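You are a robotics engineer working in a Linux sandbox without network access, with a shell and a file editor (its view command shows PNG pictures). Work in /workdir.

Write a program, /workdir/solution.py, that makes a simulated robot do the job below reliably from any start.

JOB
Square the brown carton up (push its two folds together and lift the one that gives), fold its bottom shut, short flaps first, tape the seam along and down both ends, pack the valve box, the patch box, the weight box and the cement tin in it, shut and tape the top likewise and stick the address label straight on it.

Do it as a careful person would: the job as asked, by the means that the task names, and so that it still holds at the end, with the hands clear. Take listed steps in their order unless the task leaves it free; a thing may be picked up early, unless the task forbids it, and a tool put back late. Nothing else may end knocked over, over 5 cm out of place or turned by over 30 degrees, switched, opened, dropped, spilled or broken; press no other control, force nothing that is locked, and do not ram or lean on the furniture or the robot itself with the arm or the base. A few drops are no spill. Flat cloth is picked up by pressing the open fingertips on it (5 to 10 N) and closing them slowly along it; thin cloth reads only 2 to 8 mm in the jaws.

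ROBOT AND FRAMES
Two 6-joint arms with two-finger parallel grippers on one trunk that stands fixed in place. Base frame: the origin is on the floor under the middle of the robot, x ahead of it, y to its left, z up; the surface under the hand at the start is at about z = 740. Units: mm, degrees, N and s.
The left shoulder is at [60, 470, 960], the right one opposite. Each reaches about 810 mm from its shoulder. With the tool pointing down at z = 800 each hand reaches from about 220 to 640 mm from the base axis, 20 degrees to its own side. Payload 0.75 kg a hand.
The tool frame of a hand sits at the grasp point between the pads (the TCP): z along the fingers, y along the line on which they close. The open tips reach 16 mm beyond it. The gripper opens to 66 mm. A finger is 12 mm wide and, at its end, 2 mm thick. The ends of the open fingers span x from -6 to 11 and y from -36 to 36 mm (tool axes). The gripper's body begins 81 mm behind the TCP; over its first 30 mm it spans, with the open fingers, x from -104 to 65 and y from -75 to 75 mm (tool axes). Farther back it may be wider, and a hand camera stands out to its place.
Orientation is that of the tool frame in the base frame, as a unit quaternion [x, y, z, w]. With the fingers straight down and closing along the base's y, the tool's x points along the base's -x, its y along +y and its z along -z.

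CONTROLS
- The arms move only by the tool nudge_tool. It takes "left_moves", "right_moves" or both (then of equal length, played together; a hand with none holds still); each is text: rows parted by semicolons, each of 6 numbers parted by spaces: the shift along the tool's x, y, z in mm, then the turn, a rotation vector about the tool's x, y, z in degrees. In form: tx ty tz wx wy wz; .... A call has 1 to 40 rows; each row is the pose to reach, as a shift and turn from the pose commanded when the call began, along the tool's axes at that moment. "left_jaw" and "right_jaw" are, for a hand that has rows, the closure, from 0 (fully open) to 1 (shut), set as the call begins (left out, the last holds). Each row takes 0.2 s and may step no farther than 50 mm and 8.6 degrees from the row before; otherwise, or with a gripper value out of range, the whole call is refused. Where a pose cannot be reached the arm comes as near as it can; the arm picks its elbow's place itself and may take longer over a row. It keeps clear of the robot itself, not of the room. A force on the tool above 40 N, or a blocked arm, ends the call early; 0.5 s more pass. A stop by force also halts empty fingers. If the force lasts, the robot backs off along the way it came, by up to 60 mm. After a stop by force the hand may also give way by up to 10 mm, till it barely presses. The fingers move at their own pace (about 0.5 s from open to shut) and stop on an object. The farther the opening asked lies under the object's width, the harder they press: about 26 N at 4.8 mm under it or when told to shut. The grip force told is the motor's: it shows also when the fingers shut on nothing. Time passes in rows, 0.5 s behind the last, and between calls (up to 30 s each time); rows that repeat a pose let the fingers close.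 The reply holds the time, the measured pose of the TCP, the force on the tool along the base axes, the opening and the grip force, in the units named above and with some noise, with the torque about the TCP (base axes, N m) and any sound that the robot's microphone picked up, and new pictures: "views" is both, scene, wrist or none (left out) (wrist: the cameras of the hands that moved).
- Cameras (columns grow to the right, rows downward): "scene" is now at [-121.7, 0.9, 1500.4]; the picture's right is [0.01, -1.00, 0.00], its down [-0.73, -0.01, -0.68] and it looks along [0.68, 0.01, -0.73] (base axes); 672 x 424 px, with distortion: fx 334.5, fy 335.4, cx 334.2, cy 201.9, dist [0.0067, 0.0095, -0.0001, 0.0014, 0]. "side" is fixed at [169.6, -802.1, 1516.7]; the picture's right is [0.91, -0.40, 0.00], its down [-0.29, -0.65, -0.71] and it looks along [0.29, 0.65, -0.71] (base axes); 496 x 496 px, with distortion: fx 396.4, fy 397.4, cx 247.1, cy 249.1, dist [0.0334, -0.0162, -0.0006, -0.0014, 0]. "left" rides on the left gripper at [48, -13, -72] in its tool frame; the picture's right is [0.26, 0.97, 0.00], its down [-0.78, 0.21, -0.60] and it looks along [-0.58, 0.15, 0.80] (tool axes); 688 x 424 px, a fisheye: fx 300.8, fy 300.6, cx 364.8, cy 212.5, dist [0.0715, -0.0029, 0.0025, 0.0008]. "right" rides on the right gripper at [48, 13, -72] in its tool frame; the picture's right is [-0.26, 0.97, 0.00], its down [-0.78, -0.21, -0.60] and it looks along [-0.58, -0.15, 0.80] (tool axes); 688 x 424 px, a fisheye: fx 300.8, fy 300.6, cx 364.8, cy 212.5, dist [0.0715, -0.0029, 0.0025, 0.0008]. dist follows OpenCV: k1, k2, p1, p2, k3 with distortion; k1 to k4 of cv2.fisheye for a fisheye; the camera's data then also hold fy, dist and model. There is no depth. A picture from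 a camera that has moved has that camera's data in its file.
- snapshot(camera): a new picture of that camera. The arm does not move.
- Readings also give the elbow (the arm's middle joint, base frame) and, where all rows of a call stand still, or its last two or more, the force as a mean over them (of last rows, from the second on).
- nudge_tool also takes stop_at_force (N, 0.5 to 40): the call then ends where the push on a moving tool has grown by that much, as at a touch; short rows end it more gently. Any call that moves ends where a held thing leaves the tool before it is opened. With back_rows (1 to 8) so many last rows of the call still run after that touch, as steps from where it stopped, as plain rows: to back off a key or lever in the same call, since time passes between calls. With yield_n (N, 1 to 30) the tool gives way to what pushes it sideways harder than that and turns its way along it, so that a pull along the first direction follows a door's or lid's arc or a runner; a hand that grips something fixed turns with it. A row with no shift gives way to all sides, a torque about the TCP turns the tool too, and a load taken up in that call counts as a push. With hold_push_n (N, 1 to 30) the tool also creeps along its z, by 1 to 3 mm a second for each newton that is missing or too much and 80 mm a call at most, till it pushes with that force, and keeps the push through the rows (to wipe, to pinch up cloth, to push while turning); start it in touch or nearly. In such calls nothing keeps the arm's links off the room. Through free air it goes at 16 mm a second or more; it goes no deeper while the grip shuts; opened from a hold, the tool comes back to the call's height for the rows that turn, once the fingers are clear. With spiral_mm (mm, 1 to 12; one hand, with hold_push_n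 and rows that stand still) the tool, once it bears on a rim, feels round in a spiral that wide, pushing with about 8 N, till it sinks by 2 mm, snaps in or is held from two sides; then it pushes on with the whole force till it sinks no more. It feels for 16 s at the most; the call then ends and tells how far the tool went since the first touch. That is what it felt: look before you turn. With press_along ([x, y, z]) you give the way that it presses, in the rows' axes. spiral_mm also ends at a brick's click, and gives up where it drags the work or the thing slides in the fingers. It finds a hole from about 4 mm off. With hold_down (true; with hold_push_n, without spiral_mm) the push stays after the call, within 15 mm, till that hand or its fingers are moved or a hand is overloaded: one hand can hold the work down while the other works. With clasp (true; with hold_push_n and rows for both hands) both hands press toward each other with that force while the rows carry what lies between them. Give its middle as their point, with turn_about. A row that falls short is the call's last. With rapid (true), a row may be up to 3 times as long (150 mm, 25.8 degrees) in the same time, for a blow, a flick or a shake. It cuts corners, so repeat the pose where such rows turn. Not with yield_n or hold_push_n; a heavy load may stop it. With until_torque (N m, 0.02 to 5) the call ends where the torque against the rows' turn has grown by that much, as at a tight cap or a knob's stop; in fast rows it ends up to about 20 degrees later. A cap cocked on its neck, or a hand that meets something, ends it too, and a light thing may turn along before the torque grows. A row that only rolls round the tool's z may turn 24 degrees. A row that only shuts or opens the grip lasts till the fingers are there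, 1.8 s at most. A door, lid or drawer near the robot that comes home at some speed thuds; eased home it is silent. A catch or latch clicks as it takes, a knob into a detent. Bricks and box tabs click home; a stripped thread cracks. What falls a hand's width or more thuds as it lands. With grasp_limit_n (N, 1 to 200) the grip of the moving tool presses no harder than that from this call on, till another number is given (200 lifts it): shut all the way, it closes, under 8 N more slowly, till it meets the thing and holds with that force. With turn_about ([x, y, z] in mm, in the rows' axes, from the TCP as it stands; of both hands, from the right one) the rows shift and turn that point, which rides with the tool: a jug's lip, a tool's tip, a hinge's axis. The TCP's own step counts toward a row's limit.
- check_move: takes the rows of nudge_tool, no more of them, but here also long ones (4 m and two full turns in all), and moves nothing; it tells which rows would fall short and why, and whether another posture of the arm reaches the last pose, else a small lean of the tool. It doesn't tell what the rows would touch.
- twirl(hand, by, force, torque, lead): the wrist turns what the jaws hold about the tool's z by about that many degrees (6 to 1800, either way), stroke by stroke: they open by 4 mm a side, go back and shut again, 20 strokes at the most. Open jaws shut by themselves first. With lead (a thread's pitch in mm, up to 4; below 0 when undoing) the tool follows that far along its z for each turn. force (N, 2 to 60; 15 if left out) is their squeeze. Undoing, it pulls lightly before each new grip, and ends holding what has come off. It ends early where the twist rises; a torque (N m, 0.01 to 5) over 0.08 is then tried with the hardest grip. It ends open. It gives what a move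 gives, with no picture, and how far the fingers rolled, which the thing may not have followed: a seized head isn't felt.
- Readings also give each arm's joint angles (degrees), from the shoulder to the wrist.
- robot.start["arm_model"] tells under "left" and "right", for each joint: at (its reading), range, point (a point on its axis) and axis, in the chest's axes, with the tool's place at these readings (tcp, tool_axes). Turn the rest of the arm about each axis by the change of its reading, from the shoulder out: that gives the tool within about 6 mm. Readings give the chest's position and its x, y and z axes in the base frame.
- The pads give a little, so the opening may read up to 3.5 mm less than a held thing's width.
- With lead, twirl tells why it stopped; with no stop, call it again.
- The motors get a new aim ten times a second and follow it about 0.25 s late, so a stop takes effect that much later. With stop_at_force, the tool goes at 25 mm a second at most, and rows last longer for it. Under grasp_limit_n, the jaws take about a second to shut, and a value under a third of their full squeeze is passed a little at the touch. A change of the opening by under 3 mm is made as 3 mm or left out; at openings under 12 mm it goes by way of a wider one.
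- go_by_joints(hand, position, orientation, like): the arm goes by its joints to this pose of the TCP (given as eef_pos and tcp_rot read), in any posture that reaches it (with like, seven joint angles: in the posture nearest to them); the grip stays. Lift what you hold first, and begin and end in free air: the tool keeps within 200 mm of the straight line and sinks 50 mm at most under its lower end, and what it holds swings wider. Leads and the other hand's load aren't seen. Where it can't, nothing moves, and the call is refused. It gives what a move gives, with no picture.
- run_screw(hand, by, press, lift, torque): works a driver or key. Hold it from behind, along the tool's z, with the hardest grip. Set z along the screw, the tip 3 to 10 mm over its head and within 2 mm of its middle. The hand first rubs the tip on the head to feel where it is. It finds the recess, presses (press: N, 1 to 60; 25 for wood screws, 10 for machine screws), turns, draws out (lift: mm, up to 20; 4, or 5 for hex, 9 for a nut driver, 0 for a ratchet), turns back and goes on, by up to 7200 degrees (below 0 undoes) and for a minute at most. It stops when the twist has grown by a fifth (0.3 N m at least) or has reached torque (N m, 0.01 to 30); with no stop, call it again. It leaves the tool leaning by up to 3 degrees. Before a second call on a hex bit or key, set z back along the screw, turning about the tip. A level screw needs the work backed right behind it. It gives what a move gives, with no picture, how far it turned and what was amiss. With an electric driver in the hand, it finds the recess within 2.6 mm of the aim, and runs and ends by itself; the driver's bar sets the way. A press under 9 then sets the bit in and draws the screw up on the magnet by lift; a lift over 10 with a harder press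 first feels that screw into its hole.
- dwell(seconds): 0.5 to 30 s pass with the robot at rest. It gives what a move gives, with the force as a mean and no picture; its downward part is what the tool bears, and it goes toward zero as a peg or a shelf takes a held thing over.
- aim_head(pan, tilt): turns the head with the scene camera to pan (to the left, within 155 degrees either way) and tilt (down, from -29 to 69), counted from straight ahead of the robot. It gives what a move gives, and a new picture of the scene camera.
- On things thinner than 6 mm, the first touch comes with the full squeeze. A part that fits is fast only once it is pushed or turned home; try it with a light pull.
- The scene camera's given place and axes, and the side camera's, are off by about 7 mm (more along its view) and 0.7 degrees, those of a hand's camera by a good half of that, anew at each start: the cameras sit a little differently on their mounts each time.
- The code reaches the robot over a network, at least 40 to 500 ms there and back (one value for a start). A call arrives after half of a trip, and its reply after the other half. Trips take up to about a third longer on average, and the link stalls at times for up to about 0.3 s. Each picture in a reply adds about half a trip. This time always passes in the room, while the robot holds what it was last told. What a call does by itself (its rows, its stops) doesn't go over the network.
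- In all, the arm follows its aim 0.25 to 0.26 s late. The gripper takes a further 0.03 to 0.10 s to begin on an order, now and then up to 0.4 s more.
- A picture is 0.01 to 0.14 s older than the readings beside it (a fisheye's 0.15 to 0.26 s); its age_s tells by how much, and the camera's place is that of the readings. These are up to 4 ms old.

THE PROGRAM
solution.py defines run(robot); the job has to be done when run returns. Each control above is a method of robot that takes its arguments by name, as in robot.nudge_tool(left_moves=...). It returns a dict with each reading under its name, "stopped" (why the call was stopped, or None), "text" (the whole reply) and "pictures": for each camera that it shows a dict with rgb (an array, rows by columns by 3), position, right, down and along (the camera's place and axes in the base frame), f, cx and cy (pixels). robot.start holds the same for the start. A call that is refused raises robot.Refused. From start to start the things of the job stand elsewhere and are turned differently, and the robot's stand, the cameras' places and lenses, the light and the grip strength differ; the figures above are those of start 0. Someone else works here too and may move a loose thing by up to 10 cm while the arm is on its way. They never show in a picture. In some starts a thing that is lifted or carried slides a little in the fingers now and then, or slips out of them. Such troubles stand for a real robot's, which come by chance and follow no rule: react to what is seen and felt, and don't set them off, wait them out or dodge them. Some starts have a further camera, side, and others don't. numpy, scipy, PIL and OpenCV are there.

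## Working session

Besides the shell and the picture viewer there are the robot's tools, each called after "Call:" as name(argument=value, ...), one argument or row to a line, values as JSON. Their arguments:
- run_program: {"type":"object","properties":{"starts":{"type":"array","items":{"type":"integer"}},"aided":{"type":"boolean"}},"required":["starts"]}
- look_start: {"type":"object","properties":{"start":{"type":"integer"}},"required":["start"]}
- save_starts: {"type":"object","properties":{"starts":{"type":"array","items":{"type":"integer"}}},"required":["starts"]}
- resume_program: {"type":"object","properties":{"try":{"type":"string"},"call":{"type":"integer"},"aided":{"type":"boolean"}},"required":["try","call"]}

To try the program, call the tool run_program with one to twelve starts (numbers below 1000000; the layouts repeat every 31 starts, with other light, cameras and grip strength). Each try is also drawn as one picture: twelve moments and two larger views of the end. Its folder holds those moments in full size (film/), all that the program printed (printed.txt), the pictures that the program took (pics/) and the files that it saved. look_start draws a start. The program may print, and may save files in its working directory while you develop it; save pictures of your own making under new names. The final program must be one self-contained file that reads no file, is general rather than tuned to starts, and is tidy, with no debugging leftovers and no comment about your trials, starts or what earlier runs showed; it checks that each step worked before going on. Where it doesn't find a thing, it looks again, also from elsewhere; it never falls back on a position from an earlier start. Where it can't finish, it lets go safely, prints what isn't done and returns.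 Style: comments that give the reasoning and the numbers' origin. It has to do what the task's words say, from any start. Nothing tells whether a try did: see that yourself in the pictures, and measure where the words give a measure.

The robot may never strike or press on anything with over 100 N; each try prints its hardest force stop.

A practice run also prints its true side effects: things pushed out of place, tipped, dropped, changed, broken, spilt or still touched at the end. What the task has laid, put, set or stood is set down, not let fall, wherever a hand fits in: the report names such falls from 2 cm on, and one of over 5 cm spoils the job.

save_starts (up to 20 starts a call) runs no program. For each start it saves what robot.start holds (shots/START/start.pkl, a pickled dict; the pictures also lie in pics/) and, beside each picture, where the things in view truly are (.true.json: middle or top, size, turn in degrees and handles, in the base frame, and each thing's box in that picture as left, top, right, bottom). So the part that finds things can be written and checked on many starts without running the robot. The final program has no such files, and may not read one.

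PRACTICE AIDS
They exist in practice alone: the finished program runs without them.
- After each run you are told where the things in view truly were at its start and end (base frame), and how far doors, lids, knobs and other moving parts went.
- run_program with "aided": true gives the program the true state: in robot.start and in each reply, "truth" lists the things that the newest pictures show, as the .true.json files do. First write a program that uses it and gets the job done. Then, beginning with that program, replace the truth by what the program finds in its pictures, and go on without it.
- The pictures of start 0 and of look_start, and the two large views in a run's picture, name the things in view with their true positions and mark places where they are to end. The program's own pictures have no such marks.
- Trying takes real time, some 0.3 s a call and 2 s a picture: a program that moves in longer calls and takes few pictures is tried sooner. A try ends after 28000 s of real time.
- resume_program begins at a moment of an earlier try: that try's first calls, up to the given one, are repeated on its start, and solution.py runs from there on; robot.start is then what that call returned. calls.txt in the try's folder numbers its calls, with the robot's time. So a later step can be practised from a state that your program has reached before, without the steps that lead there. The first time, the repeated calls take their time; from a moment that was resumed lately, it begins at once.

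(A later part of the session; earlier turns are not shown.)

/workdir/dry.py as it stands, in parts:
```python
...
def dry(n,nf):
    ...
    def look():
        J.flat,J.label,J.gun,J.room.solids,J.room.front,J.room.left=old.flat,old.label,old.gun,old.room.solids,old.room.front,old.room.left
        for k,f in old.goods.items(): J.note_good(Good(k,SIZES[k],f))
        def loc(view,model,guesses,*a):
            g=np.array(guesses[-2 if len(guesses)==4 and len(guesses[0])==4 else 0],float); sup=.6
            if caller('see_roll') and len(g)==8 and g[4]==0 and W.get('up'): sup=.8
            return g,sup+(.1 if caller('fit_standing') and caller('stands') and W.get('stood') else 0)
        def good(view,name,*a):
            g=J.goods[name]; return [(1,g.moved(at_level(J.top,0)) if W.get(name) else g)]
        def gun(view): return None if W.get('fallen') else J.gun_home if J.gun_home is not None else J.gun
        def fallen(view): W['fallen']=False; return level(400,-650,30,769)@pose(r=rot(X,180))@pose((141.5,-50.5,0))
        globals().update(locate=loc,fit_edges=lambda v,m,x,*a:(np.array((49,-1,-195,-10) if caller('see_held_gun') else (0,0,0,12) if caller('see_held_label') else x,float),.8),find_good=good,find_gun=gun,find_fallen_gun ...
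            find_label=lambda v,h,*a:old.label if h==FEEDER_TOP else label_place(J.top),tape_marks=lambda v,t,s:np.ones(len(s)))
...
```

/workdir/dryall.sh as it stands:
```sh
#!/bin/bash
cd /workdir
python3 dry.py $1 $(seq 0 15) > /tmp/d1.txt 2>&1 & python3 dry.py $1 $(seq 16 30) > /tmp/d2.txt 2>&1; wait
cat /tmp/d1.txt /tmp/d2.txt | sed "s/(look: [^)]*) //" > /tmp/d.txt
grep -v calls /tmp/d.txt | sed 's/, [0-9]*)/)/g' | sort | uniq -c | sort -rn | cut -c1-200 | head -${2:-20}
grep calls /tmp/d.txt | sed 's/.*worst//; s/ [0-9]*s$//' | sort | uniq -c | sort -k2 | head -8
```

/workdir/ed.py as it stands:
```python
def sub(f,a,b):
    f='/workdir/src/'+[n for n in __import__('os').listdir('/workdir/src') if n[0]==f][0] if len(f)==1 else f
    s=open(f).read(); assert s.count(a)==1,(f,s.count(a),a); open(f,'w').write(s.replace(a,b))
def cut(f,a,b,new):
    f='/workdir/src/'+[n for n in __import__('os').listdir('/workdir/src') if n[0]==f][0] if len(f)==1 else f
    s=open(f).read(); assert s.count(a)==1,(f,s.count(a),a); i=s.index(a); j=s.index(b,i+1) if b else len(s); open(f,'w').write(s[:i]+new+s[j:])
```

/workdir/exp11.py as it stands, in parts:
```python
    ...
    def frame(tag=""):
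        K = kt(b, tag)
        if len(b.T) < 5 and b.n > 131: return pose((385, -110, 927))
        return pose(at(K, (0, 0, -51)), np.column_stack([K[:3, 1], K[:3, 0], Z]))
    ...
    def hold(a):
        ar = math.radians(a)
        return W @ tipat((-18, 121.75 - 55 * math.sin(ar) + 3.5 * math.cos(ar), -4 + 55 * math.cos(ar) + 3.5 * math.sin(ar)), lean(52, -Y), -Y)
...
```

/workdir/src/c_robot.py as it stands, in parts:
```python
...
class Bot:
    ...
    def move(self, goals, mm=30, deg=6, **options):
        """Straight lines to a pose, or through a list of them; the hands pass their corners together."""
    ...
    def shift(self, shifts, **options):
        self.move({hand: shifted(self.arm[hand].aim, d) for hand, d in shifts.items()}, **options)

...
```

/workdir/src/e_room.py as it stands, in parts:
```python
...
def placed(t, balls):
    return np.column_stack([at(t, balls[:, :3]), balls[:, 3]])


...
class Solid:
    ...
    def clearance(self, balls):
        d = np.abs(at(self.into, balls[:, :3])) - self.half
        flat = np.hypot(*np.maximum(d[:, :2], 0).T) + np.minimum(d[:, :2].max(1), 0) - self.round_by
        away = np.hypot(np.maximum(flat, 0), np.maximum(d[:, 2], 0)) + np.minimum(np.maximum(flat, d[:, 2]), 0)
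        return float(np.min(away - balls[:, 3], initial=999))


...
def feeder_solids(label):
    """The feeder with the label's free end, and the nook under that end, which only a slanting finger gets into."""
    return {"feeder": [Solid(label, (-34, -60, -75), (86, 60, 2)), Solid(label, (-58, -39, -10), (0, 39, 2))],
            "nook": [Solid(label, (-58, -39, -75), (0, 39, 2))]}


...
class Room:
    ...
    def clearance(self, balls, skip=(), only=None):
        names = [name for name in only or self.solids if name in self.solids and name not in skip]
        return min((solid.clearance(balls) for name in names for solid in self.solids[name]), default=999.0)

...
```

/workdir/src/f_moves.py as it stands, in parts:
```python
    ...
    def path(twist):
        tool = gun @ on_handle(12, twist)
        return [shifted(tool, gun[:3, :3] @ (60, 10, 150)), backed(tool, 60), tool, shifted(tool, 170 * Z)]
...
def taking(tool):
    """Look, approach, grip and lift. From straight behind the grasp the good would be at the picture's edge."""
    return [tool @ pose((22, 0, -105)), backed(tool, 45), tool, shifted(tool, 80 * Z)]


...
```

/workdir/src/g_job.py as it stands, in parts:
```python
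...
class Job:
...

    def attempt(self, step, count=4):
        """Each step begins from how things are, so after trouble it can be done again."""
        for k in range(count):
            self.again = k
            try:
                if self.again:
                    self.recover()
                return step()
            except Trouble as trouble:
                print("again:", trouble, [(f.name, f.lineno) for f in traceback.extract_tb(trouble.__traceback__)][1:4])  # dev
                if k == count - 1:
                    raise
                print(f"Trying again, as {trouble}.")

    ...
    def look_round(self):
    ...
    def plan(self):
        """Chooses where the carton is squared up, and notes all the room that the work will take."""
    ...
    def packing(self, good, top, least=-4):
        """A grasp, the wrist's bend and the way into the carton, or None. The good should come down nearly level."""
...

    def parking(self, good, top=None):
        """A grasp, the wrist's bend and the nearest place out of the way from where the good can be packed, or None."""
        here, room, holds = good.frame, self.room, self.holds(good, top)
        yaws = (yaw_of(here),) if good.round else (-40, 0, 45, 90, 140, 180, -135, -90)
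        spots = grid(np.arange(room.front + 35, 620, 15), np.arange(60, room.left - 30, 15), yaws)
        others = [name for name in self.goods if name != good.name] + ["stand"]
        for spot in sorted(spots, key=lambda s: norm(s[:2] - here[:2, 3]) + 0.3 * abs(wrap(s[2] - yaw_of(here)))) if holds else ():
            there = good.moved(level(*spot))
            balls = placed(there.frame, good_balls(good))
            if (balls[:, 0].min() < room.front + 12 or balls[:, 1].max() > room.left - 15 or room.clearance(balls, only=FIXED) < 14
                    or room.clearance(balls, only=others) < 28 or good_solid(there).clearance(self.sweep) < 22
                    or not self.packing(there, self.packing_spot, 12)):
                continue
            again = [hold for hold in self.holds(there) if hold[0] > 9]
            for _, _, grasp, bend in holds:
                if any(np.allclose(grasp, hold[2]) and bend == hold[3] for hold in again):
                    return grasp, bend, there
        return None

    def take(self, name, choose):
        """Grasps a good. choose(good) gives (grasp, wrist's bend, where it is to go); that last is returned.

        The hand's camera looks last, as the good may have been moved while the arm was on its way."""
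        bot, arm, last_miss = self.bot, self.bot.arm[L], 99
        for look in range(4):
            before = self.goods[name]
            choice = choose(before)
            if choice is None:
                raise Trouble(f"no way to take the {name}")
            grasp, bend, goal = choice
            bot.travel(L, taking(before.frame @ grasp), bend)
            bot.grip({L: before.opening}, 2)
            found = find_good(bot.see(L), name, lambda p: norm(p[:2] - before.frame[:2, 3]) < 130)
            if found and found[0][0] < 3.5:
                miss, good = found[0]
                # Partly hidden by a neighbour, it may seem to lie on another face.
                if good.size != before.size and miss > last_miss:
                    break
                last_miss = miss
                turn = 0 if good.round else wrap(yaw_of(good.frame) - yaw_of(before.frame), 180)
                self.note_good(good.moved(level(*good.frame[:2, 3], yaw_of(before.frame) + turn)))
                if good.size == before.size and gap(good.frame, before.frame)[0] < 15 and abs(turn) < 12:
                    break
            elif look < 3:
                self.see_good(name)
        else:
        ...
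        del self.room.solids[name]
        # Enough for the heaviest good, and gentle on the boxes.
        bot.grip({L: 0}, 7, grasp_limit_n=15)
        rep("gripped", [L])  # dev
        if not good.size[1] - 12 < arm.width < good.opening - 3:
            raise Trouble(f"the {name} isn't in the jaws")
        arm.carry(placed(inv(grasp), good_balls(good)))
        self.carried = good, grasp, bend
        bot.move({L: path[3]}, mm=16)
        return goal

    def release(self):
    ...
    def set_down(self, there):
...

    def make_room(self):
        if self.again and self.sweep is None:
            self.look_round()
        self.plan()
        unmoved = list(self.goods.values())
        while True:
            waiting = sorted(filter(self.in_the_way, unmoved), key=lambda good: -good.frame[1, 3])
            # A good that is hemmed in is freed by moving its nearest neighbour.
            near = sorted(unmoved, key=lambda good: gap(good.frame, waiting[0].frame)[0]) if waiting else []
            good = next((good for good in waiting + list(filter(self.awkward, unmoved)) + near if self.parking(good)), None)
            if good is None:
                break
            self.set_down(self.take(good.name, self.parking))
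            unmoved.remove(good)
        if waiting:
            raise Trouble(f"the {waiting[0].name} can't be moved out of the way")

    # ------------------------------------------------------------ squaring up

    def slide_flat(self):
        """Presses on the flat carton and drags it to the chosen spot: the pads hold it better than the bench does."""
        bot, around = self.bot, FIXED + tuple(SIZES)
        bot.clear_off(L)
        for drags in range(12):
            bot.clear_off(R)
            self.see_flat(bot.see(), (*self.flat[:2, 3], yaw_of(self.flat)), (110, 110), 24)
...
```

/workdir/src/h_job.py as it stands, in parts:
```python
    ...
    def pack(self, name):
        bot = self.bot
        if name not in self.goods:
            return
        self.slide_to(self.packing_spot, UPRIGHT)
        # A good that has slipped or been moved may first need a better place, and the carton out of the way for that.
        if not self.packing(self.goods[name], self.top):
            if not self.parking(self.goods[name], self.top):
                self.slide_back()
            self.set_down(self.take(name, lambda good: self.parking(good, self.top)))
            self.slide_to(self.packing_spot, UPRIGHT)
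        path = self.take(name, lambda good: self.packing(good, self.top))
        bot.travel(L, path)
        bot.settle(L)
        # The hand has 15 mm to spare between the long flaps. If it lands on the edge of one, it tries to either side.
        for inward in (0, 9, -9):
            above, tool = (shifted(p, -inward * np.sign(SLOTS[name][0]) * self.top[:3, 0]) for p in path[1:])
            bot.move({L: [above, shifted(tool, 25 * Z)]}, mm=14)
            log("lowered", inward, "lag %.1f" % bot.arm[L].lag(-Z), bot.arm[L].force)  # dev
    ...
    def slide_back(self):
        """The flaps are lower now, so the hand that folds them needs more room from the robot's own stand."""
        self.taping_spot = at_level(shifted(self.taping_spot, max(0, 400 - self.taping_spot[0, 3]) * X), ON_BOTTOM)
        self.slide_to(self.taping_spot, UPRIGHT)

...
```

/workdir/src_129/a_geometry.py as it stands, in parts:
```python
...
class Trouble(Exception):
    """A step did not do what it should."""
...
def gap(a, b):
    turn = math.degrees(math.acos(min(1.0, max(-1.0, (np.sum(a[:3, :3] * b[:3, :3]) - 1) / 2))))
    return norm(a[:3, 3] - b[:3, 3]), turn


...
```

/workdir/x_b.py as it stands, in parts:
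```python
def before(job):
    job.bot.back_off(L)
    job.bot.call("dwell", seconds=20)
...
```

```bash
cd /workdir && cat > /tmp/e.py <<'EOF'
from ed import *
sub('g','def attempt(self, step, count=4):','def attempt(self, step, count=6):')
sub('g','''    def parking(self, good, top=None):
        """A grasp, the wrist's bend and the nearest place out of the way from where the good can be packed, or None."""
        here, room, holds = good.frame, self.room, self.holds(good, top)
''','''    def parking(self, good, top, cramped):
        """A grasp, the wrist's bend and the nearest place out of the way from where the good can be packed, or None."""
        here, room, holds = good.frame, self.room, self.holds(good, top, cramped=cramped)
''')
sub('g','again = [hold for hold in self.holds(there) if hold[0] > 9]','again = [hold for hold in self.holds(there, cramped=cramped) if hold[0] > 9]')
sub('g','''            if choice is None:
                raise Trouble(f"no way to take the {name}")
''','''            if choice is None:
                self.doubt(before)
''')
sub('g','''    def take(self, name, choose):
''','''    def doubt(self, good):
        """Gives up on the good as it was seen, so that it is looked for anew before the next try."""
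        del self.room.solids[good.name]
        raise Trouble(f"no way is found to take the {good.name}")

    def take(self, name, choose):
''')
sub('g','''                # Partly hidden by a neighbour, it may seem to lie on another face.
                if good.size != before.size and miss > last_miss:
''','''                # Partly hidden by a neighbour or in its shade, it may seem to lie on another face.
                if good.size != before.size and (miss > last_miss or choose(good) is None):
''')
sub('g','''        bot.move({L: path[3]}, mm=16)
        return goal
''','''        # From under the label's free end it is drawn out before it is lifted; the fingers take 10 mm.
        out = -self.label[:3, 0]
        for _ in range(6):
            if self.room.clearance(placed(arm.aim, arm.load), only=("nook",)) < 10:
                bot.shift({L: 10 * out + Z}, mm=10)
        bot.shift({L: path[3][:3, 3] - path[2][:3, 3]}, mm=16)
        return goal
''')
cut('g','    def make_room(self):','    # ------------------------------------------------------------ squaring up','''    def rearrange(self, has_to_move, top=None):
        """Parks the goods that have to move, and those that are awkward; each once at the most.
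        One that is hemmed in is freed by moving its nearest neighbour, and a cramped grasp is the last resort."""
        unmoved = list(self.goods.values())
        while True:
            waiting = sorted(filter(has_to_move, unmoved), key=lambda good: -good.frame[1, 3])
            near = sorted(unmoved, key=lambda good: gap(good.frame, waiting[0].frame)[0]) if waiting else []
            options = [(good, False) for good in waiting + list(filter(self.awkward, unmoved)) + near] + [(good, True) for good in waiting]
            good = next((good for good, cramped in options if self.parking(good, top, cramped)), None)
            if good is None:
                break
            self.set_down(self.take(good.name, lambda seen: self.parking(seen, top, False) or self.parking(seen, top, True)))
            unmoved.remove(good)
        if waiting:
            self.doubt(waiting[0])

    def make_room(self):
        if self.again and self.sweep is None:
            self.look_round()
        self.plan()
        self.rearrange(self.in_the_way)

''')
sub('h','''            if not self.parking(self.goods[name], self.top):
                self.slide_back()
            self.set_down(self.take(name, lambda good: self.parking(good, self.top)))
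''','''            if not self.parking(self.goods[name], self.top, False):
                self.slide_back()
            self.rearrange(lambda good: good.name == name and not self.packing(good, self.packing_spot), self.top)
''')
EOF
python3 /tmp/e.py && cat build.py devtail.py && grep -n "def shifted\|def backed\|def between" -A6 src/a_geometry.py
```

```text
# build.py final | build.py dev [stop=K] [from=RUN[_start]:STAGE] [exp=file] [letgo=1]
import sys,glob,pickle,base64,zlib,re
src=''.join(open(f).read() for f in sorted(glob.glob('/workdir/src/*.py')))
opt=dict(a.split('=') for a in sys.argv[2:])
if sys.argv[1]=='final':
    # lines that end in "# dev" are logging for development only
    src=''.join(l for l in src.splitlines(True) if not l.rstrip().endswith('# dev'))
else:
    res=None
    if 'from' in opt:
        r,k=opt['from'].split(':'); d=glob.glob('/workdir/runs/%s*'%r); assert len(d)==1,d
        b=open('%s/stage%02d.pkl'%(d[0],int(k)),'rb').read(); res=base64.b64encode(zlib.compress(b))
        print('resume try',d[0].split('/')[-1],'call',pickle.loads(b)[1])
    src+=open('/workdir/devtail.py').read()+'RESUME = %r\nSTOP = %s\nLETGO = %s\nTRIES = %s\nLATER = %s\n'%(res,opt.get('stop',99),opt.get('letgo',0),opt.get('tries',4),opt.get('call',0))
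    if 'exp' in opt: src+=open(opt['exp']).read()
open('/workdir/solution.py','w').write(src); compile(src,'solution.py','exec'); print(len(src.splitlines()),'lines')


# ======== development harness (not part of the final program)
import base64, pickle, time, traceback, zlib
np.set_printoptions(precision=1, suppress=True, linewidth=220)
LOG = open("log.txt", "w")
def log(*a):
    print("#%d" % Spy.n, *a, file=LOG); LOG.flush()
class Spy:
    n = 0; T = {}
    def __init__(s, robot):
        s.r = robot; s.start = robot.start; s.Refused = robot.Refused; s.note(robot.start)
    def note(s, o):
        if o.get("pictures") and "truth" in o:
            Spy.T = {t["name"] + ("2" if t["name"] == "spare tape roll" and t["centre"][1] < -100 else ""): t for t in o["truth"]}
            pickle.dump(Spy.T, open("truth%03d.pkl" % Spy.n, "wb"))
    def __getattr__(s, name):
        def f(**k):
            try: o = getattr(s.r, name)(**k)
            except s.r.Refused as e:
                log("REFUSED", name, str(e)[:200]); raise
            Spy.n += 1; s.note(o)
            extra = [l for l in o["text"].split("\n") if not l.startswith(("t:", "left_", "right_", "chest", "head", "left joints", "right joints", "taken", "stop", "picture", "scene", "left:", "right:"))]
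            if extra or o.get("stopped"): log(name, str(o.get("stopped") or "")[:90], " | ".join(extra)[:200], *([o[h + "_ft_force"] for h in (L, R)] if o.get("stopped") else []))
            return o
        return f
def freeze(o):
    if isinstance(o, (Spy, View)): return None
    if isinstance(o, dict): return {k: freeze(v) for k, v in o.items() if k != "reply"}
    if type(o) in (list, tuple): return type(o)(freeze(v) for v in o)
    if type(o).__name__ in globals() and hasattr(o, "__dict__"): return {"__class__": type(o).__name__, **freeze(vars(o))}
    return o
def thaw(o):
    if isinstance(o, dict):
        d = {k: thaw(v) for k, v in o.items() if k != "__class__"}
        if "__class__" not in o: return d
        c = globals()[o["__class__"]]; x = c.__new__(c); vars(x).update(d); return x
    if type(o) in (list, tuple): return type(o)(thaw(v) for v in o)
    return o
def truth_carton(T):
    th = None
    for n, s in (("left", 1), ("right", 1), ("back", -1)):
        t = T.get("brown carton %s wall" % n)
        if t: th = t["now"] if s > 0 else 180 - t["now"]
    if th is None: th = 90
    c, s = cos(th), sin(th)
    v = vec(-c, s, 0); n = vec(s, c, 0)
    mid = {"front": -85 * v - 1.75 * Y, "back": 85 * v + 1.75 * Y, "left": 120 * X + 1.75 * n, "right": -120 * X - 1.75 * n}
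    a, b = [], []
    for k, m in mid.items():
        t = T.get("brown carton" if k == "front" else "brown carton %s wall" % k)
        if t: a.append(m); b.append(t["centre"])
        for e, sg in (("top", 1), ("bottom", -1)):
            t = T.get("brown carton %s %s flap" % (k, e))
            if t: a.append(m + sg * Z * (51 if k in ("front", "back") else 47)); b.append(t["pivot"])
    if len(a) < 3: return None, th
    a, b = np.array(a), np.array(b, float)
    r = Rotation.align_vectors(b - b.mean(0), a - a.mean(0))[0].as_matrix()
    return pose(b.mean(0) - r @ a.mean(0), r), th
def carton_words():
    T = Spy.T; K, th = truth_carton(T)
    if K is None: return "no carton in truth"
    fl = " ".join("%s%s=%d" % (k[0] if k != "back" else "k", e[0], T["brown carton %s %s flap" % (k, e)]["now"]) for e in ("bottom", "top") for k in ("left", "right", "front", "back") if "brown carton %s %s flap" % (k, e) in T)
    return "K %s yaw %.1f l_z %.2f h_z %.2f th %.0f %s" % (K[:3, 3], wrap(yaw_of(K) - 90, 180), K[2, 0], K[2, 2], th, fl)
def rep(tag="", hands=(L, R)):
    for h in hands:
        a = JOB.bot.arm[h]
        log(tag, h[0], "at", a.pose[:3, 3], "err", a.pose[:3, 3] - a.aim[:3, 3], logr(a.pose[:3, :3] @ a.aim[:3, :3].T), "F", a.force, "w", a.width)
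def kt(tag=""):
    JOB.bot.see(); log(tag, carton_words())
_see = Bot.see
def see(self, camera="scene"):
    v = _see(self, camera)
    cv2.imwrite("s%03d_%s.png" % (Spy.n, camera), v.rgb[:, :, ::-1])
    pickle.dump(({k: x for k, x in vars(v).items() if k not in ("rgb", "tone")}, self.casts[camera], {h: a.pose for h, a in self.arm.items()}), open("s%03d_%s.pkl" % (Spy.n, camera), "wb"))
    return v
Bot.see = see
_print = print
def print(*a, **k):
    if "file" not in k: log("PRINT", *a)
    _print(*a, **k)
def run(robot):
    global JOB
    spy = Spy(robot); first = 0
    if RESUME:
        first, Spy.n, zero, state = pickle.loads(zlib.decompress(base64.b64decode(RESUME)))
        ZERO.update(zero); JOB = thaw(state); JOB.bot.robot = spy; JOB.bot.heard = []; JOB.bot.take(robot.start)
        if LATER:
            Spy.n = LATER; [a.halt() for a in JOB.bot.arm.values()]; JOB.recover()
        if "before" in globals(): before(JOB)
    else:
        JOB = Job(spy)
    steps = JOB.steps()
    names = [w for w, _ in steps]
    for k in range(first, len(steps)):
        if k >= STOP: break
        t0 = time.process_time()
        try:
            JOB.attempt(steps[k][1], TRIES)
        except Exception as e:
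            log("FAILED", k, names[k], repr(e), [(f.name, f.lineno) for f in traceback.extract_tb(e.__traceback__)][1:])
            _print("FAILED", k, names[k], repr(e)[:200])
            if isinstance(e, Trouble) and LETGO: JOB.let_go()
            return
        log("=== done", k, names[k], "cpu %.0f" % (time.process_time() - t0), "t", JOB.bot.reply.get("t"))
        pickle.dump((k + 1, Spy.n, dict(ZERO), freeze(JOB)), open("stage%02d.pkl" % (k + 1), "wb"))
    _print("reached step", min(STOP, len(steps)))
    if "experiment" in globals():
        try: experiment(JOB)
        except Exception as e:
            log("FAILED experiment", repr(e), [(f.name, f.lineno) for f in traceback.extract_tb(e.__traceback__)][1:])
        pickle.dump((min(STOP, len(steps)), Spy.n, dict(ZERO), freeze(JOB)), open("stage99.pkl", "wb"))
96:def shifted(t, d):
97-    return pose(t[:3, 3] + d, t[:3, :3])
98-
99-
100:def backed(t, mm):
101-    """The tool drawn back along its own axis."""
102-    return shifted(t, -mm * t[:3, 2])
103-
104-
105-def axes(z, y=None, x=None):
106-    """The turn whose z is given and whose y (or x) lies as near to the given one as it can."""
--
127:def between(a, b, mm=30, deg=6):
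128-    """Poses after a up to b, in steps no longer than mm and deg."""
129-    d, r = gap(a, b)
130-    n = max(1, math.ceil(max(d / mm, r / deg) - 1e-6))
131-    return [blend(a, b, (k + 1) / n) for k in range(n)]
132-
133-
```

```bash
cd /workdir && cat > /tmp/e.py <<'EOF'
from ed import *
sub('g','''        out = -self.label[:3, 0]
        for _ in range(6):
            if self.room.clearance(placed(arm.aim, arm.load), only=("nook",)) < 10:
                bot.shift({L: 10 * out + Z}, mm=10)
        bot.shift({L: path[3][:3, 3] - path[2][:3, 3]}, mm=16)
''','''        for _ in range(6):
            if self.room.clearance(placed(arm.aim, arm.load), only=("nook",)) < 10:
                bot.shift({L: Z - 10 * self.label[:3, 0]})
        bot.move({L: taking(arm.aim)[3]}, mm=16)
''')
sub('h','self.rearrange(lambda good: good.name == name and not self.packing(good, self.packing_spot), self.top)','self.rearrange(lambda good: good.name == name, self.top)')
sub('/workdir/dry.py',"        for k,f in old.goods.items(): J.note_good","        J.room.solids.update(feeder_solids(old.label))\n        for k,f in old.goods.items(): J.note_good")
EOF
python3 /tmp/e.py && ls /tmp/job*.pkl | wc -l && time ./dryall.sh
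```

```text
31
     14 Trying again, as a finger has landed on the valve box.
     12 again: a finger has landed on the valve box [('pack'), ('take')]
      6 again: no room to square the carton up [('make_room'), ('plan')]
      5 Trying again, as no room to square the carton up.
      4 Trying again, as a finger has landed on the weight box.
      4 Trying again, as a finger has landed on the patch box.
      2 again: a finger has landed on the weight box [('pack'), ('take')]
      2 again: a finger has landed on the weight box [('make_room'), ('rearrange'), ('take')]
      2 again: a finger has landed on the valve box [('make_room'), ('rearrange'), ('take')]
      2 again: a finger has landed on the patch box [('pack'), ('take')]
      2 again: a finger has landed on the patch box [('make_room'), ('rearrange'), ('take')]
      1 again: a finger has landed on the cement tin [('pack'), ('take')]
      1 Trying again, as a finger has landed on the cement tin.
      1 8 FAILED make room no room to square the carton up
     28  (0, 'left', ['fold_long', 'move'])
      2  (2, 'left', ['fold_long', 'move'])
      1  (36, 'left', ['<lambda>', 'back_off'])
real	3m37.673s
user	6m58.315s
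sys	0m1.410s
```

```bash
cd /workdir && python3 build.py dev tries=6 letgo=1
```

```text
2820 lines
```

Call:
run_program(
  starts=[88,93,94,95,96,97],
  aided=true,
)

```text
start 88: the program ran to its end; ended at 1430 s after 619 calls; force stops 0; side effects: none; picture: runs/130_start88/film.png
truly, at the start (base frame, mm): brown carton middle [438.0, -158.0, 742.0], turned -104.0 degrees; valve box middle [376.0, 105.0, 761.0], turned -75.0 degrees; brown carton inside top [395.0, -147.0, 828.0], turned -104.0 degrees; patch box middle [347.0, 258.0, 756.0], turned 142.0 degrees; weight box middle [529.0, 217.0, 757.0], turned 47.0 degrees; cement tin middle [478.0, 73.0, 766.0], turned -132.0 degrees; address label middle [585.0, 82.0, 815.0], turned -100.0 degrees; brown carton front bottom flap middle [347.0, -135.0, 742.0], turned to 0.0 degrees (shut 90.0, open 0.0); brown carton back bottom flap middle [306.0, -300.0, 752.0], turned to 0.0 degrees (shut 90.0, open 0.0); brown carton left bottom flap middle [360.0, -102.0, 749.0], turned to 0.0 degrees (shut 90.0, open 0.0); brown carton back wall middle [397.0, -323.0, 752.0], turned to 178.0 degrees (shut 90.0, open 0.0); brown carton left wall middle [447.0, -124.0, 749.0], turned to 2.0 degrees (shut 90.0, open 0.0); brown carton right bottom flap middle [301.0, -335.0, 745.0], turned to -0.0 degrees (shut 90.0, open 0.0); brown carton right wall middle [388.0, -357.0, 745.0], turned to 2.0 degrees (shut 90.0, open 0.0); brown carton front top flap middle [529.0, -181.0, 742.0], turned to 0.0 degrees (shut 90.0, open 0.0); brown carton left top flap middle [534.0, -146.0, 749.0], turned to 0.0 degrees (shut 90.0, open 0.0)
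truly, at the end (base frame, mm): brown carton middle [475.0, -131.0, 792.0], turned -52.0 degrees; valve box middle [469.0, -204.0, 768.0], turned -56.0 degrees; brown carton inside top [406.0, -184.0, 748.0], turned -52.0 degrees; weight box middle [420.0, -136.0, 764.0], turned -51.0 degrees; cement tin middle [414.0, -254.0, 773.0], turned -134.0 degrees; address label middle [446.0, -163.0, 845.0], turned -142.0 degrees; brown carton right top flap middle [455.0, -249.0, 839.0], turned to 90.0 degrees (shut 90.0, open 0.0); brown carton back top flap middle [374.0, -214.0, 843.0], turned to 90.1 degrees (shut 90.0, open 0.0); brown carton front top flap middle [441.0, -158.0, 843.0], turned to 90.3 degrees (shut 90.0, open 0.0); brown carton right wall middle [482.0, -282.0, 792.0], turned to 88.7 degrees (shut 90.0, open 0.0)
truly, parts that move: brown carton front bottom flap turns from 90 (shut) to 0 (open) degrees: 0 at the start, 0 to 90.3 on the way, 90 at the end; brown carton back bottom flap turns from 90 (shut) to 0 (open) degrees: 0 at the start, -0.9 to 90.3 on the way, 90 at the end; brown carton left bottom flap turns from 90 (shut) to 0 (open) degrees: 0 at the start, 0 to 111.3 on the way, 89.7 at the end; brown carton back wall turns from 90 (shut) to 0 (open) degrees: 178 at the start, 47 to 178 on the way, 91.3 at the end; brown carton left wall turns from 90 (shut) to 0 (open) degrees: 2 at the start, 2 to 133 on the way, 88.7 at the end; brown carton right bottom flap turns from 90 (shut) to 0 (open) degrees: -0 at the start, -0 to 117.8 on the way, 89.7 at the end; brown carton right wall turns from 90 (shut) to 0 (open) degrees: 2 at the start, 2 to 133 on the way, 88.7 at the end; brown carton front top flap turns from 90 (shut) to 0 (open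) degrees: 0 at the start, -1.2 to 90.3 on the way, 90.3 at the end
reached step 21

start 93: the program ran to its end; ended at 1265 s after 646 calls; force stops 0; side effects: none; picture: runs/130_start93/film.png
truly, at the start (base frame, mm): brown carton middle [440.0, -215.0, 742.0], turned -90.0 degrees; valve box middle [290.0, -31.0, 761.0], turned -103.0 degrees; brown carton inside top [395.0, -215.0, 828.0], turned -90.0 degrees; patch box middle [338.0, 147.0, 756.0], turned -21.0 degrees; weight box middle [435.0, 77.0, 757.0], turned 72.0 degrees; cement tin middle [445.0, 0.0, 766.0], turned -90.0 degrees; address label middle [555.0, 30.0, 815.0], turned -90.0 degrees; brown carton back wall middle [440.0, -385.0, 752.0], turned to 178.0 degrees (shut 90.0, open 0.0); brown carton right wall middle [440.0, -420.0, 745.0], turned to 2.0 degrees (shut 90.0, open 0.0); brown carton back top flap middle [534.0, -385.0, 752.0], turned to 0.0 degrees (shut 90.0, open 0.0); brown carton back bottom flap middle [346.0, -385.0, 752.0], turned to 0.0 degrees (shut 90.0, open 0.0); brown carton right top flap middle [530.0, -420.0, 745.0], turned to -0.0 degrees (shut 90.0, open 0.0); brown carton right bottom flap middle [350.0, -420.0, 745.0], turned to -0.0 degrees (shut 90.0, open 0.0); spare tape roll middle [470.0, 250.0, 764.0], turned -90.0 degrees; brown carton front top flap middle [534.0, -215.0, 742.0], turned to 0.0 degrees (shut 90.0, open 0.0); label feeder middle [581.0, 30.0, 777.0], turned -90.0 degrees
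truly, at the end (base frame, mm): brown carton middle [461.0, -129.0, 792.0], turned -51.0 degrees; valve box middle [462.0, -206.0, 768.0], turned -55.0 degrees; brown carton inside top [393.0, -184.0, 748.0], turned -51.0 degrees; patch box middle [336.0, -179.0, 763.0], turned 128.0 degrees; weight box middle [388.0, -128.0, 764.0], turned 135.0 degrees; cement tin middle [395.0, -252.0, 773.0], turned -62.0 degrees; address label middle [431.0, -161.0, 845.0], turned -140.0 degrees; brown carton right top flap middle [443.0, -246.0, 839.0], turned to 90.0 degrees (shut 90.0, open 0.0); brown carton back top flap middle [360.0, -213.0, 843.0], turned to 90.1 degrees (shut 90.0, open 0.0); brown carton front top flap middle [427.0, -156.0, 843.0], turned to 90.3 degrees (shut 90.0, open 0.0); brown carton right wall middle [471.0, -279.0, 792.0], turned to 89.5 degrees (shut 90.0, open 0.0)
truly, parts that move: brown carton back wall turns from 90 (shut) to 0 (open) degrees: 178 at the start, 46.5 to 178 on the way, 90.5 at the end; brown carton right wall turns from 90 (shut) to 0 (open) degrees: 2 at the start, 2 to 133.5 on the way, 89.5 at the end; brown carton back top flap turns from 90 (shut) to 0 (open) degrees: 0 at the start, -0.6 to 90.3 on the way, 90.1 at the end; brown carton back bottom flap turns from 90 (shut) to 0 (open) degrees: 0 at the start, -0.3 to 90.3 on the way, 90 at the end; brown carton right top flap turns from 90 (shut) to 0 (open) degrees: -0 at the start, -0 to 116.7 on the way, 90 at the end; brown carton right bottom flap turns from 90 (shut) to 0 (open) degrees: -0 at the start, -0 to 120.7 on the way, 89.7 at the end; brown carton front top flap turns from 90 (shut) to 0 (open) degrees: 0 at the start, -1.3 to 90.3 on the way,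 90.3 at the end; brown carton front bottom flap turns from 90 (shut) to 0 (open) degrees: 0 at the start, 0 to 90.3 on the way, 90 at the end
reached step 21

start 94: the program ran to its end; ended at 1211 s after 620 calls; force stops 0; side effects: none; picture: runs/130_start94/film.png
truly, at the start (base frame, mm): brown carton middle [442.0, -192.0, 742.0], turned -75.0 degrees; valve box middle [317.0, 270.0, 761.0], turned -166.0 degrees; brown carton inside top [399.0, -203.0, 828.0], turned -75.0 degrees; patch box middle [435.0, 121.0, 756.0], turned 165.0 degrees; weight box middle [407.0, 224.0, 757.0], turned -89.0 degrees; cement tin middle [361.0, 26.0, 766.0], turned -94.0 degrees; address label middle [566.0, 149.0, 815.0], turned -59.0 degrees; brown carton left bottom flap middle [346.0, -181.0, 749.0], turned to 0.0 degrees (shut 90.0, open 0.0); brown carton front bottom flap middle [352.0, -216.0, 742.0], turned to 0.0 degrees (shut 90.0, open 0.0); brown carton left wall middle [433.0, -158.0, 749.0], turned to 2.0 degrees (shut 90.0, open 0.0); brown carton left top flap middle [520.0, -134.0, 749.0], turned to 0.0 degrees (shut 90.0, open 0.0); brown carton back bottom flap middle [396.0, -380.0, 752.0], turned to 0.0 degrees (shut 90.0, open 0.0); brown carton front top flap middle [533.0, -167.0, 742.0], turned to 0.0 degrees (shut 90.0, open 0.0); brown carton back wall middle [486.0, -356.0, 752.0], turned to 178.0 degrees (shut 90.0, open 0.0); brown carton right bottom flap middle [408.0, -413.0, 745.0], turned to -0.0 degrees (shut 90.0, open 0.0); label feeder middle [588.0, 162.0, 777.0], turned -59.0 degrees
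truly, at the end (base frame, mm): brown carton middle [465.0, -131.0, 792.0], turned -53.0 degrees; valve box middle [464.0, -204.0, 768.0], turned 123.0 degrees; brown carton inside top [395.0, -183.0, 748.0], turned -53.0 degrees; patch box middle [345.0, -172.0, 763.0], turned 126.0 degrees; weight box middle [410.0, -133.0, 764.0], turned 128.0 degrees; cement tin middle [402.0, -252.0, 773.0], turned -53.0 degrees; address label middle [435.0, -164.0, 845.0], turned -143.0 degrees; brown carton right top flap middle [442.0, -248.0, 839.0], turned to 90.0 degrees (shut 90.0, open 0.0); brown carton back top flap middle [362.0, -212.0, 843.0], turned to 90.1 degrees (shut 90.0, open 0.0); brown carton front top flap middle [430.0, -157.0, 843.0], turned to 90.3 degrees (shut 90.0, open 0.0); brown carton right wall middle [469.0, -282.0, 792.0], turned to 88.6 degrees (shut 90.0, open 0.0)
truly, parts that move: brown carton left bottom flap turns from 90 (shut) to 0 (open) degrees: 0 at the start, 0 to 114.5 on the way, 89.7 at the end; brown carton front bottom flap turns from 90 (shut) to 0 (open) degrees: 0 at the start, 0 to 90.3 on the way, 90 at the end; brown carton left wall turns from 90 (shut) to 0 (open) degrees: 2 at the start, 2 to 134.3 on the way, 88.6 at the end; brown carton left top flap turns from 90 (shut) to 0 (open) degrees: 0 at the start, 0 to 115 on the way, 90 at the end; brown carton back bottom flap turns from 90 (shut) to 0 (open) degrees: 0 at the start, -0.9 to 90.3 on the way, 90 at the end; brown carton front top flap turns from 90 (shut) to 0 (open) degrees: 0 at the start, -0.6 to 90.3 on the way, 90.3 at the end; brown carton back wall turns from 90 (shut) to 0 (open) degrees: 178 at the start, 45.7 to 178 on the way, 91.4 at the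 end; brown carton right bottom flap turns from 90 (shut) to 0 (open) degrees: -0 at the start, -0.1 to 120 on the way, 89.7 at the end
reached step 21

start 95: the program ran to its end; ended at 1366 s after 644 calls; force stops 0; side effects: none; picture: runs/130_start95/film.png
truly, at the start (base frame, mm): valve box middle [321.0, 35.0, 761.0], turned 91.0 degrees; brown carton inside top [409.0, -172.0, 828.0], turned -82.0 degrees; patch box middle [338.0, 226.0, 756.0], turned -124.0 degrees; weight box middle [455.0, 152.0, 757.0], turned -18.0 degrees; cement tin middle [490.0, 10.0, 766.0], turned -89.0 degrees; address label middle [554.0, 140.0, 815.0], turned -92.0 degrees; brown carton left bottom flap middle [360.0, -144.0, 749.0], turned to 0.0 degrees (shut 90.0, open 0.0); brown carton front bottom flap middle [360.0, -179.0, 742.0], turned to 0.0 degrees (shut 90.0, open 0.0); brown carton left wall middle [449.0, -132.0, 749.0], turned to 2.0 degrees (shut 90.0, open 0.0); brown carton back bottom flap middle [384.0, -347.0, 752.0], turned to 0.0 degrees (shut 90.0, open 0.0); brown carton back wall middle [477.0, -335.0, 752.0], turned to 178.0 degrees (shut 90.0, open 0.0); brown carton right bottom flap middle [392.0, -382.0, 745.0], turned to -0.0 degrees (shut 90.0, open 0.0); brown carton left top flap middle [538.0, -119.0, 749.0], turned to 0.0 degrees (shut 90.0, open 0.0); brown carton front top flap middle [546.0, -154.0, 742.0], turned to 0.0 degrees (shut 90.0, open 0.0); brown carton right wall middle [481.0, -370.0, 745.0], turned to 2.0 degrees (shut 90.0, open 0.0); brown carton back top flap middle [570.0, -322.0, 752.0], turned to 0.0 degrees (shut 90.0, open 0.0)
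truly, at the end (base frame, mm): brown carton middle [463.0, -129.0, 792.0], turned -52.0 degrees; valve box middle [460.0, -205.0, 768.0], turned -56.0 degrees; brown carton inside top [395.0, -183.0, 748.0], turned -52.0 degrees; patch box middle [341.0, -186.0, 763.0], turned 129.0 degrees; weight box middle [403.0, -135.0, 764.0], turned -52.0 degrees; cement tin middle [398.0, -249.0, 773.0], turned -75.0 degrees; address label middle [429.0, -164.0, 845.0], turned -142.0 degrees; brown carton right top flap middle [444.0, -246.0, 839.0], turned to 90.0 degrees (shut 90.0, open 0.0); brown carton back top flap middle [362.0, -212.0, 843.0], turned to 90.2 degrees (shut 90.0, open 0.0); brown carton front top flap middle [429.0, -156.0, 843.0], turned to 90.3 degrees (shut 90.0, open 0.0); brown carton right wall middle [471.0, -280.0, 792.0], turned to 89.1 degrees (shut 90.0, open 0.0); brown carton left top flap middle [348.0, -122.0, 839.0], turned to 90.0 degrees (shut 90.0, open 0.0)
truly, parts that move: brown carton left bottom flap turns from 90 (shut) to 0 (open) degrees: 0 at the start, 0 to 113.4 on the way, 89.7 at the end; brown carton front bottom flap turns from 90 (shut) to 0 (open) degrees: 0 at the start, -0.4 to 90.3 on the way, 90 at the end; brown carton left wall turns from 90 (shut) to 0 (open) degrees: 2 at the start, 2 to 133.7 on the way, 89.1 at the end; brown carton back bottom flap turns from 90 (shut) to 0 (open) degrees: 0 at the start, -0.8 to 90.3 on the way, 90 at the end; brown carton back wall turns from 90 (shut) to 0 (open) degrees: 178 at the start, 46.3 to 178 on the way, 90.9 at the end; brown carton right bottom flap turns from 90 (shut) to 0 (open) degrees: -0 at the start, -0.1 to 121.6 on the way, 89.7 at the end; brown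 carton left top flap turns from 90 (shut) to 0 (open) degrees: 0 at the start, -0.1 to 118 on the way, 90 at the end; brown carton front top flap turns from 90 (shut) to 0 (open) degrees: 0 at the start, -1.2 to 90.3 on the way, 90.3 at the end
reached step 21

start 96: the program ran to its end; ended at 1562 s after 684 calls; force stops 0; side effects: none; picture: runs/130_start96/film.png
truly, at the start (base frame, mm): brown carton middle [413.0, -130.0, 742.0], turned -80.0 degrees; valve box middle [333.0, 50.0, 761.0], turned -160.0 degrees; brown carton inside top [369.0, -138.0, 828.0], turned -80.0 degrees; patch box middle [353.0, 274.0, 756.0], turned -58.0 degrees; weight box middle [472.0, 72.0, 757.0], turned -147.0 degrees; cement tin middle [344.0, 153.0, 766.0], turned 13.0 degrees; address label middle [579.0, 173.0, 815.0], turned -105.0 degrees; brown carton left bottom flap middle [318.0, -112.0, 749.0], turned to 0.0 degrees (shut 90.0, open 0.0); brown carton front bottom flap middle [321.0, -147.0, 742.0], turned to 0.0 degrees (shut 90.0, open 0.0); brown carton left wall middle [407.0, -95.0, 749.0], turned to 2.0 degrees (shut 90.0, open 0.0); brown carton left top flap middle [495.0, -79.0, 749.0], turned to 0.0 degrees (shut 90.0, open 0.0); brown carton front top flap middle [505.0, -113.0, 742.0], turned to 0.0 degrees (shut 90.0, open 0.0); brown carton back bottom flap middle [352.0, -314.0, 752.0], turned to 0.0 degrees (shut 90.0, open 0.0); brown carton back wall middle [444.0, -297.0, 752.0], turned to 178.0 degrees (shut 90.0, open 0.0); brown carton back top flap middle [536.0, -280.0, 752.0], turned to 0.0 degrees (shut 90.0, open 0.0); leaflet middle [729.0, -209.0, 873.0], turned -94.0 degrees
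truly, at the end (base frame, mm): brown carton middle [467.0, -127.0, 792.0], turned -51.0 degrees; valve box middle [469.0, -205.0, 768.0], turned 127.0 degrees; brown carton inside top [399.0, -181.0, 748.0], turned -51.0 degrees; patch box middle [348.0, -189.0, 762.0], turned -49.0 degrees; weight box middle [404.0, -130.0, 764.0], turned -49.0 degrees; cement tin middle [405.0, -253.0, 773.0], turned -50.0 degrees; address label middle [438.0, -160.0, 845.0], turned -141.0 degrees; brown carton right top flap middle [449.0, -244.0, 839.0], turned to 90.0 degrees (shut 90.0, open 0.0); brown carton back top flap middle [367.0, -211.0, 843.0], turned to 90.1 degrees (shut 90.0, open 0.0); brown carton front top flap middle [433.0, -154.0, 843.0], turned to 90.3 degrees (shut 90.0, open 0.0); brown carton right wall middle [476.0, -278.0, 792.0], turned to 88.9 degrees (shut 90.0, open 0.0)
truly, parts that move: brown carton left bottom flap turns from 90 (shut) to 0 (open) degrees: 0 at the start, 0 to 115.3 on the way, 89.7 at the end; brown carton front bottom flap turns from 90 (shut) to 0 (open) degrees: 0 at the start, 0 to 90.3 on the way, 90 at the end; brown carton left wall turns from 90 (shut) to 0 (open) degrees: 2 at the start, 2 to 135 on the way, 88.9 at the end; brown carton left top flap turns from 90 (shut) to 0 (open) degrees: 0 at the start, 0 to 116.3 on the way, 90 at the end; brown carton front top flap turns from 90 (shut) to 0 (open) degrees: 0 at the start, -0.5 to 90.3 on the way, 90.3 at the end; brown carton back bottom flap turns from 90 (shut) to 0 (open) degrees: 0 at the start, -2.5 to 90.3 on the way, 90 at the end; brown carton back wall turns from 90 (shut) to 0 (open) degrees: 178 at the start, 45 to 178 on the way, 91.1 at the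 end; brown carton back top flap turns from 90 (shut) to 0 (open) degrees: 0 at the start, 0 to 90.3 on the way, 90.1 at the end
again: the right hand has lost what it held [('lay_tape', 2430), ('take_gun', 2302), ('move', 771)]
Trying again, as the right hand has lost what it held.
reached step 21

start 97: the program ran to its end; ended at 1289 s after 642 calls; force stops 1, the hardest at 40 N; side effects: none; picture: runs/130_start97/film.png
truly, at the start (base frame, mm): brown carton middle [471.0, -230.0, 742.0], turned -68.0 degrees; valve box middle [324.0, -5.0, 761.0], turned -23.0 degrees; brown carton inside top [430.0, -247.0, 828.0], turned -68.0 degrees; patch box middle [563.0, 131.0, 756.0], turned -5.0 degrees; weight box middle [349.0, 192.0, 757.0], turned 113.0 degrees; cement tin middle [453.0, 40.0, 766.0], turned 85.0 degrees; address label middle [570.0, 14.0, 815.0], turned -121.0 degrees; brown carton left bottom flap middle [375.0, -231.0, 749.0], turned to 0.0 degrees (shut 90.0, open 0.0); brown carton front bottom flap middle [384.0, -265.0, 742.0], turned to 0.0 degrees (shut 90.0, open 0.0); brown carton left wall middle [458.0, -198.0, 749.0], turned to 2.0 degrees (shut 90.0, open 0.0); spare tape roll middle [470.0, 250.0, 764.0], turned -90.0 degrees; brown carton left top flap middle [542.0, -164.0, 749.0], turned to 0.0 degrees (shut 90.0, open 0.0); brown carton front top flap middle [558.0, -195.0, 742.0], turned to 0.0 degrees (shut 90.0, open 0.0); brown carton back bottom flap middle [448.0, -423.0, 752.0], turned to 0.0 degrees (shut 90.0, open 0.0); label feeder middle [592.0, 1.0, 777.0], turned -121.0 degrees; brown carton back wall middle [535.0, -388.0, 752.0], turned to 178.0 degrees (shut 90.0, open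 0.0)
truly, at the end (base frame, mm): brown carton middle [462.0, -122.0, 792.0], turned -49.0 degrees; valve box middle [463.0, -201.0, 768.0], turned -53.0 degrees; brown carton inside top [397.0, -179.0, 748.0], turned -49.0 degrees; patch box middle [340.0, -170.0, 763.0], turned -49.0 degrees; weight box middle [405.0, -131.0, 763.0], turned -49.0 degrees; cement tin middle [404.0, -251.0, 773.0], turned 130.0 degrees; address label middle [423.0, -155.0, 845.0], turned -137.0 degrees; brown carton right top flap middle [448.0, -235.0, 839.0], turned to 89.9 degrees (shut 90.0, open 0.0); brown carton back top flap middle [360.0, -203.0, 843.0], turned to 90.2 degrees (shut 90.0, open 0.0); brown carton front top flap middle [430.0, -150.0, 843.0], turned to 90.2 degrees (shut 90.0, open 0.0); brown carton right wall middle [475.0, -268.0, 792.0], turned to 92.0 degrees (shut 90.0, open 0.0)
truly, parts that move: brown carton left bottom flap turns from 90 (shut) to 0 (open) degrees: 0 at the start, 0 to 108.6 on the way, 89.7 at the end; brown carton front bottom flap turns from 90 (shut) to 0 (open) degrees: 0 at the start, -1.5 to 90.3 on the way, 90 at the end; brown carton left wall turns from 90 (shut) to 0 (open) degrees: 2 at the start, 2 to 133 on the way, 92 at the end; brown carton left top flap turns from 90 (shut) to 0 (open) degrees: 0 at the start, 0 to 109.3 on the way, 89.9 at the end; brown carton front top flap turns from 90 (shut) to 0 (open) degrees: 0 at the start, -1.8 to 90.3 on the way, 90.2 at the end; brown carton back bottom flap turns from 90 (shut) to 0 (open) degrees: 0 at the start, -1.4 to 90.3 on the way, 90 at the end; brown carton back wall turns from 90 (shut) to 0 (open) degrees: 178 at the start, 47 to 178 on the way, 88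 at the end; brown carton right bottom flap turns from 90 (shut) to 0 (open) degrees: -0 at the start, -0 to 116.9 on the way, 89.7 at the end
again: a move was stopped in row 1 (left hand): the force on the tool passed its limit at 40 N (the readings are from after the stop); the commanded pose is now the measured one [('make_room', 1930), ('rearrange', 1921), ('take', 1875)]
Trying again, as a move was stopped in row 1 (left hand): the force on the tool passed its limit at 40 N (the readings are from after the stop); the commanded pose is now the measured one.
reached step 21
```

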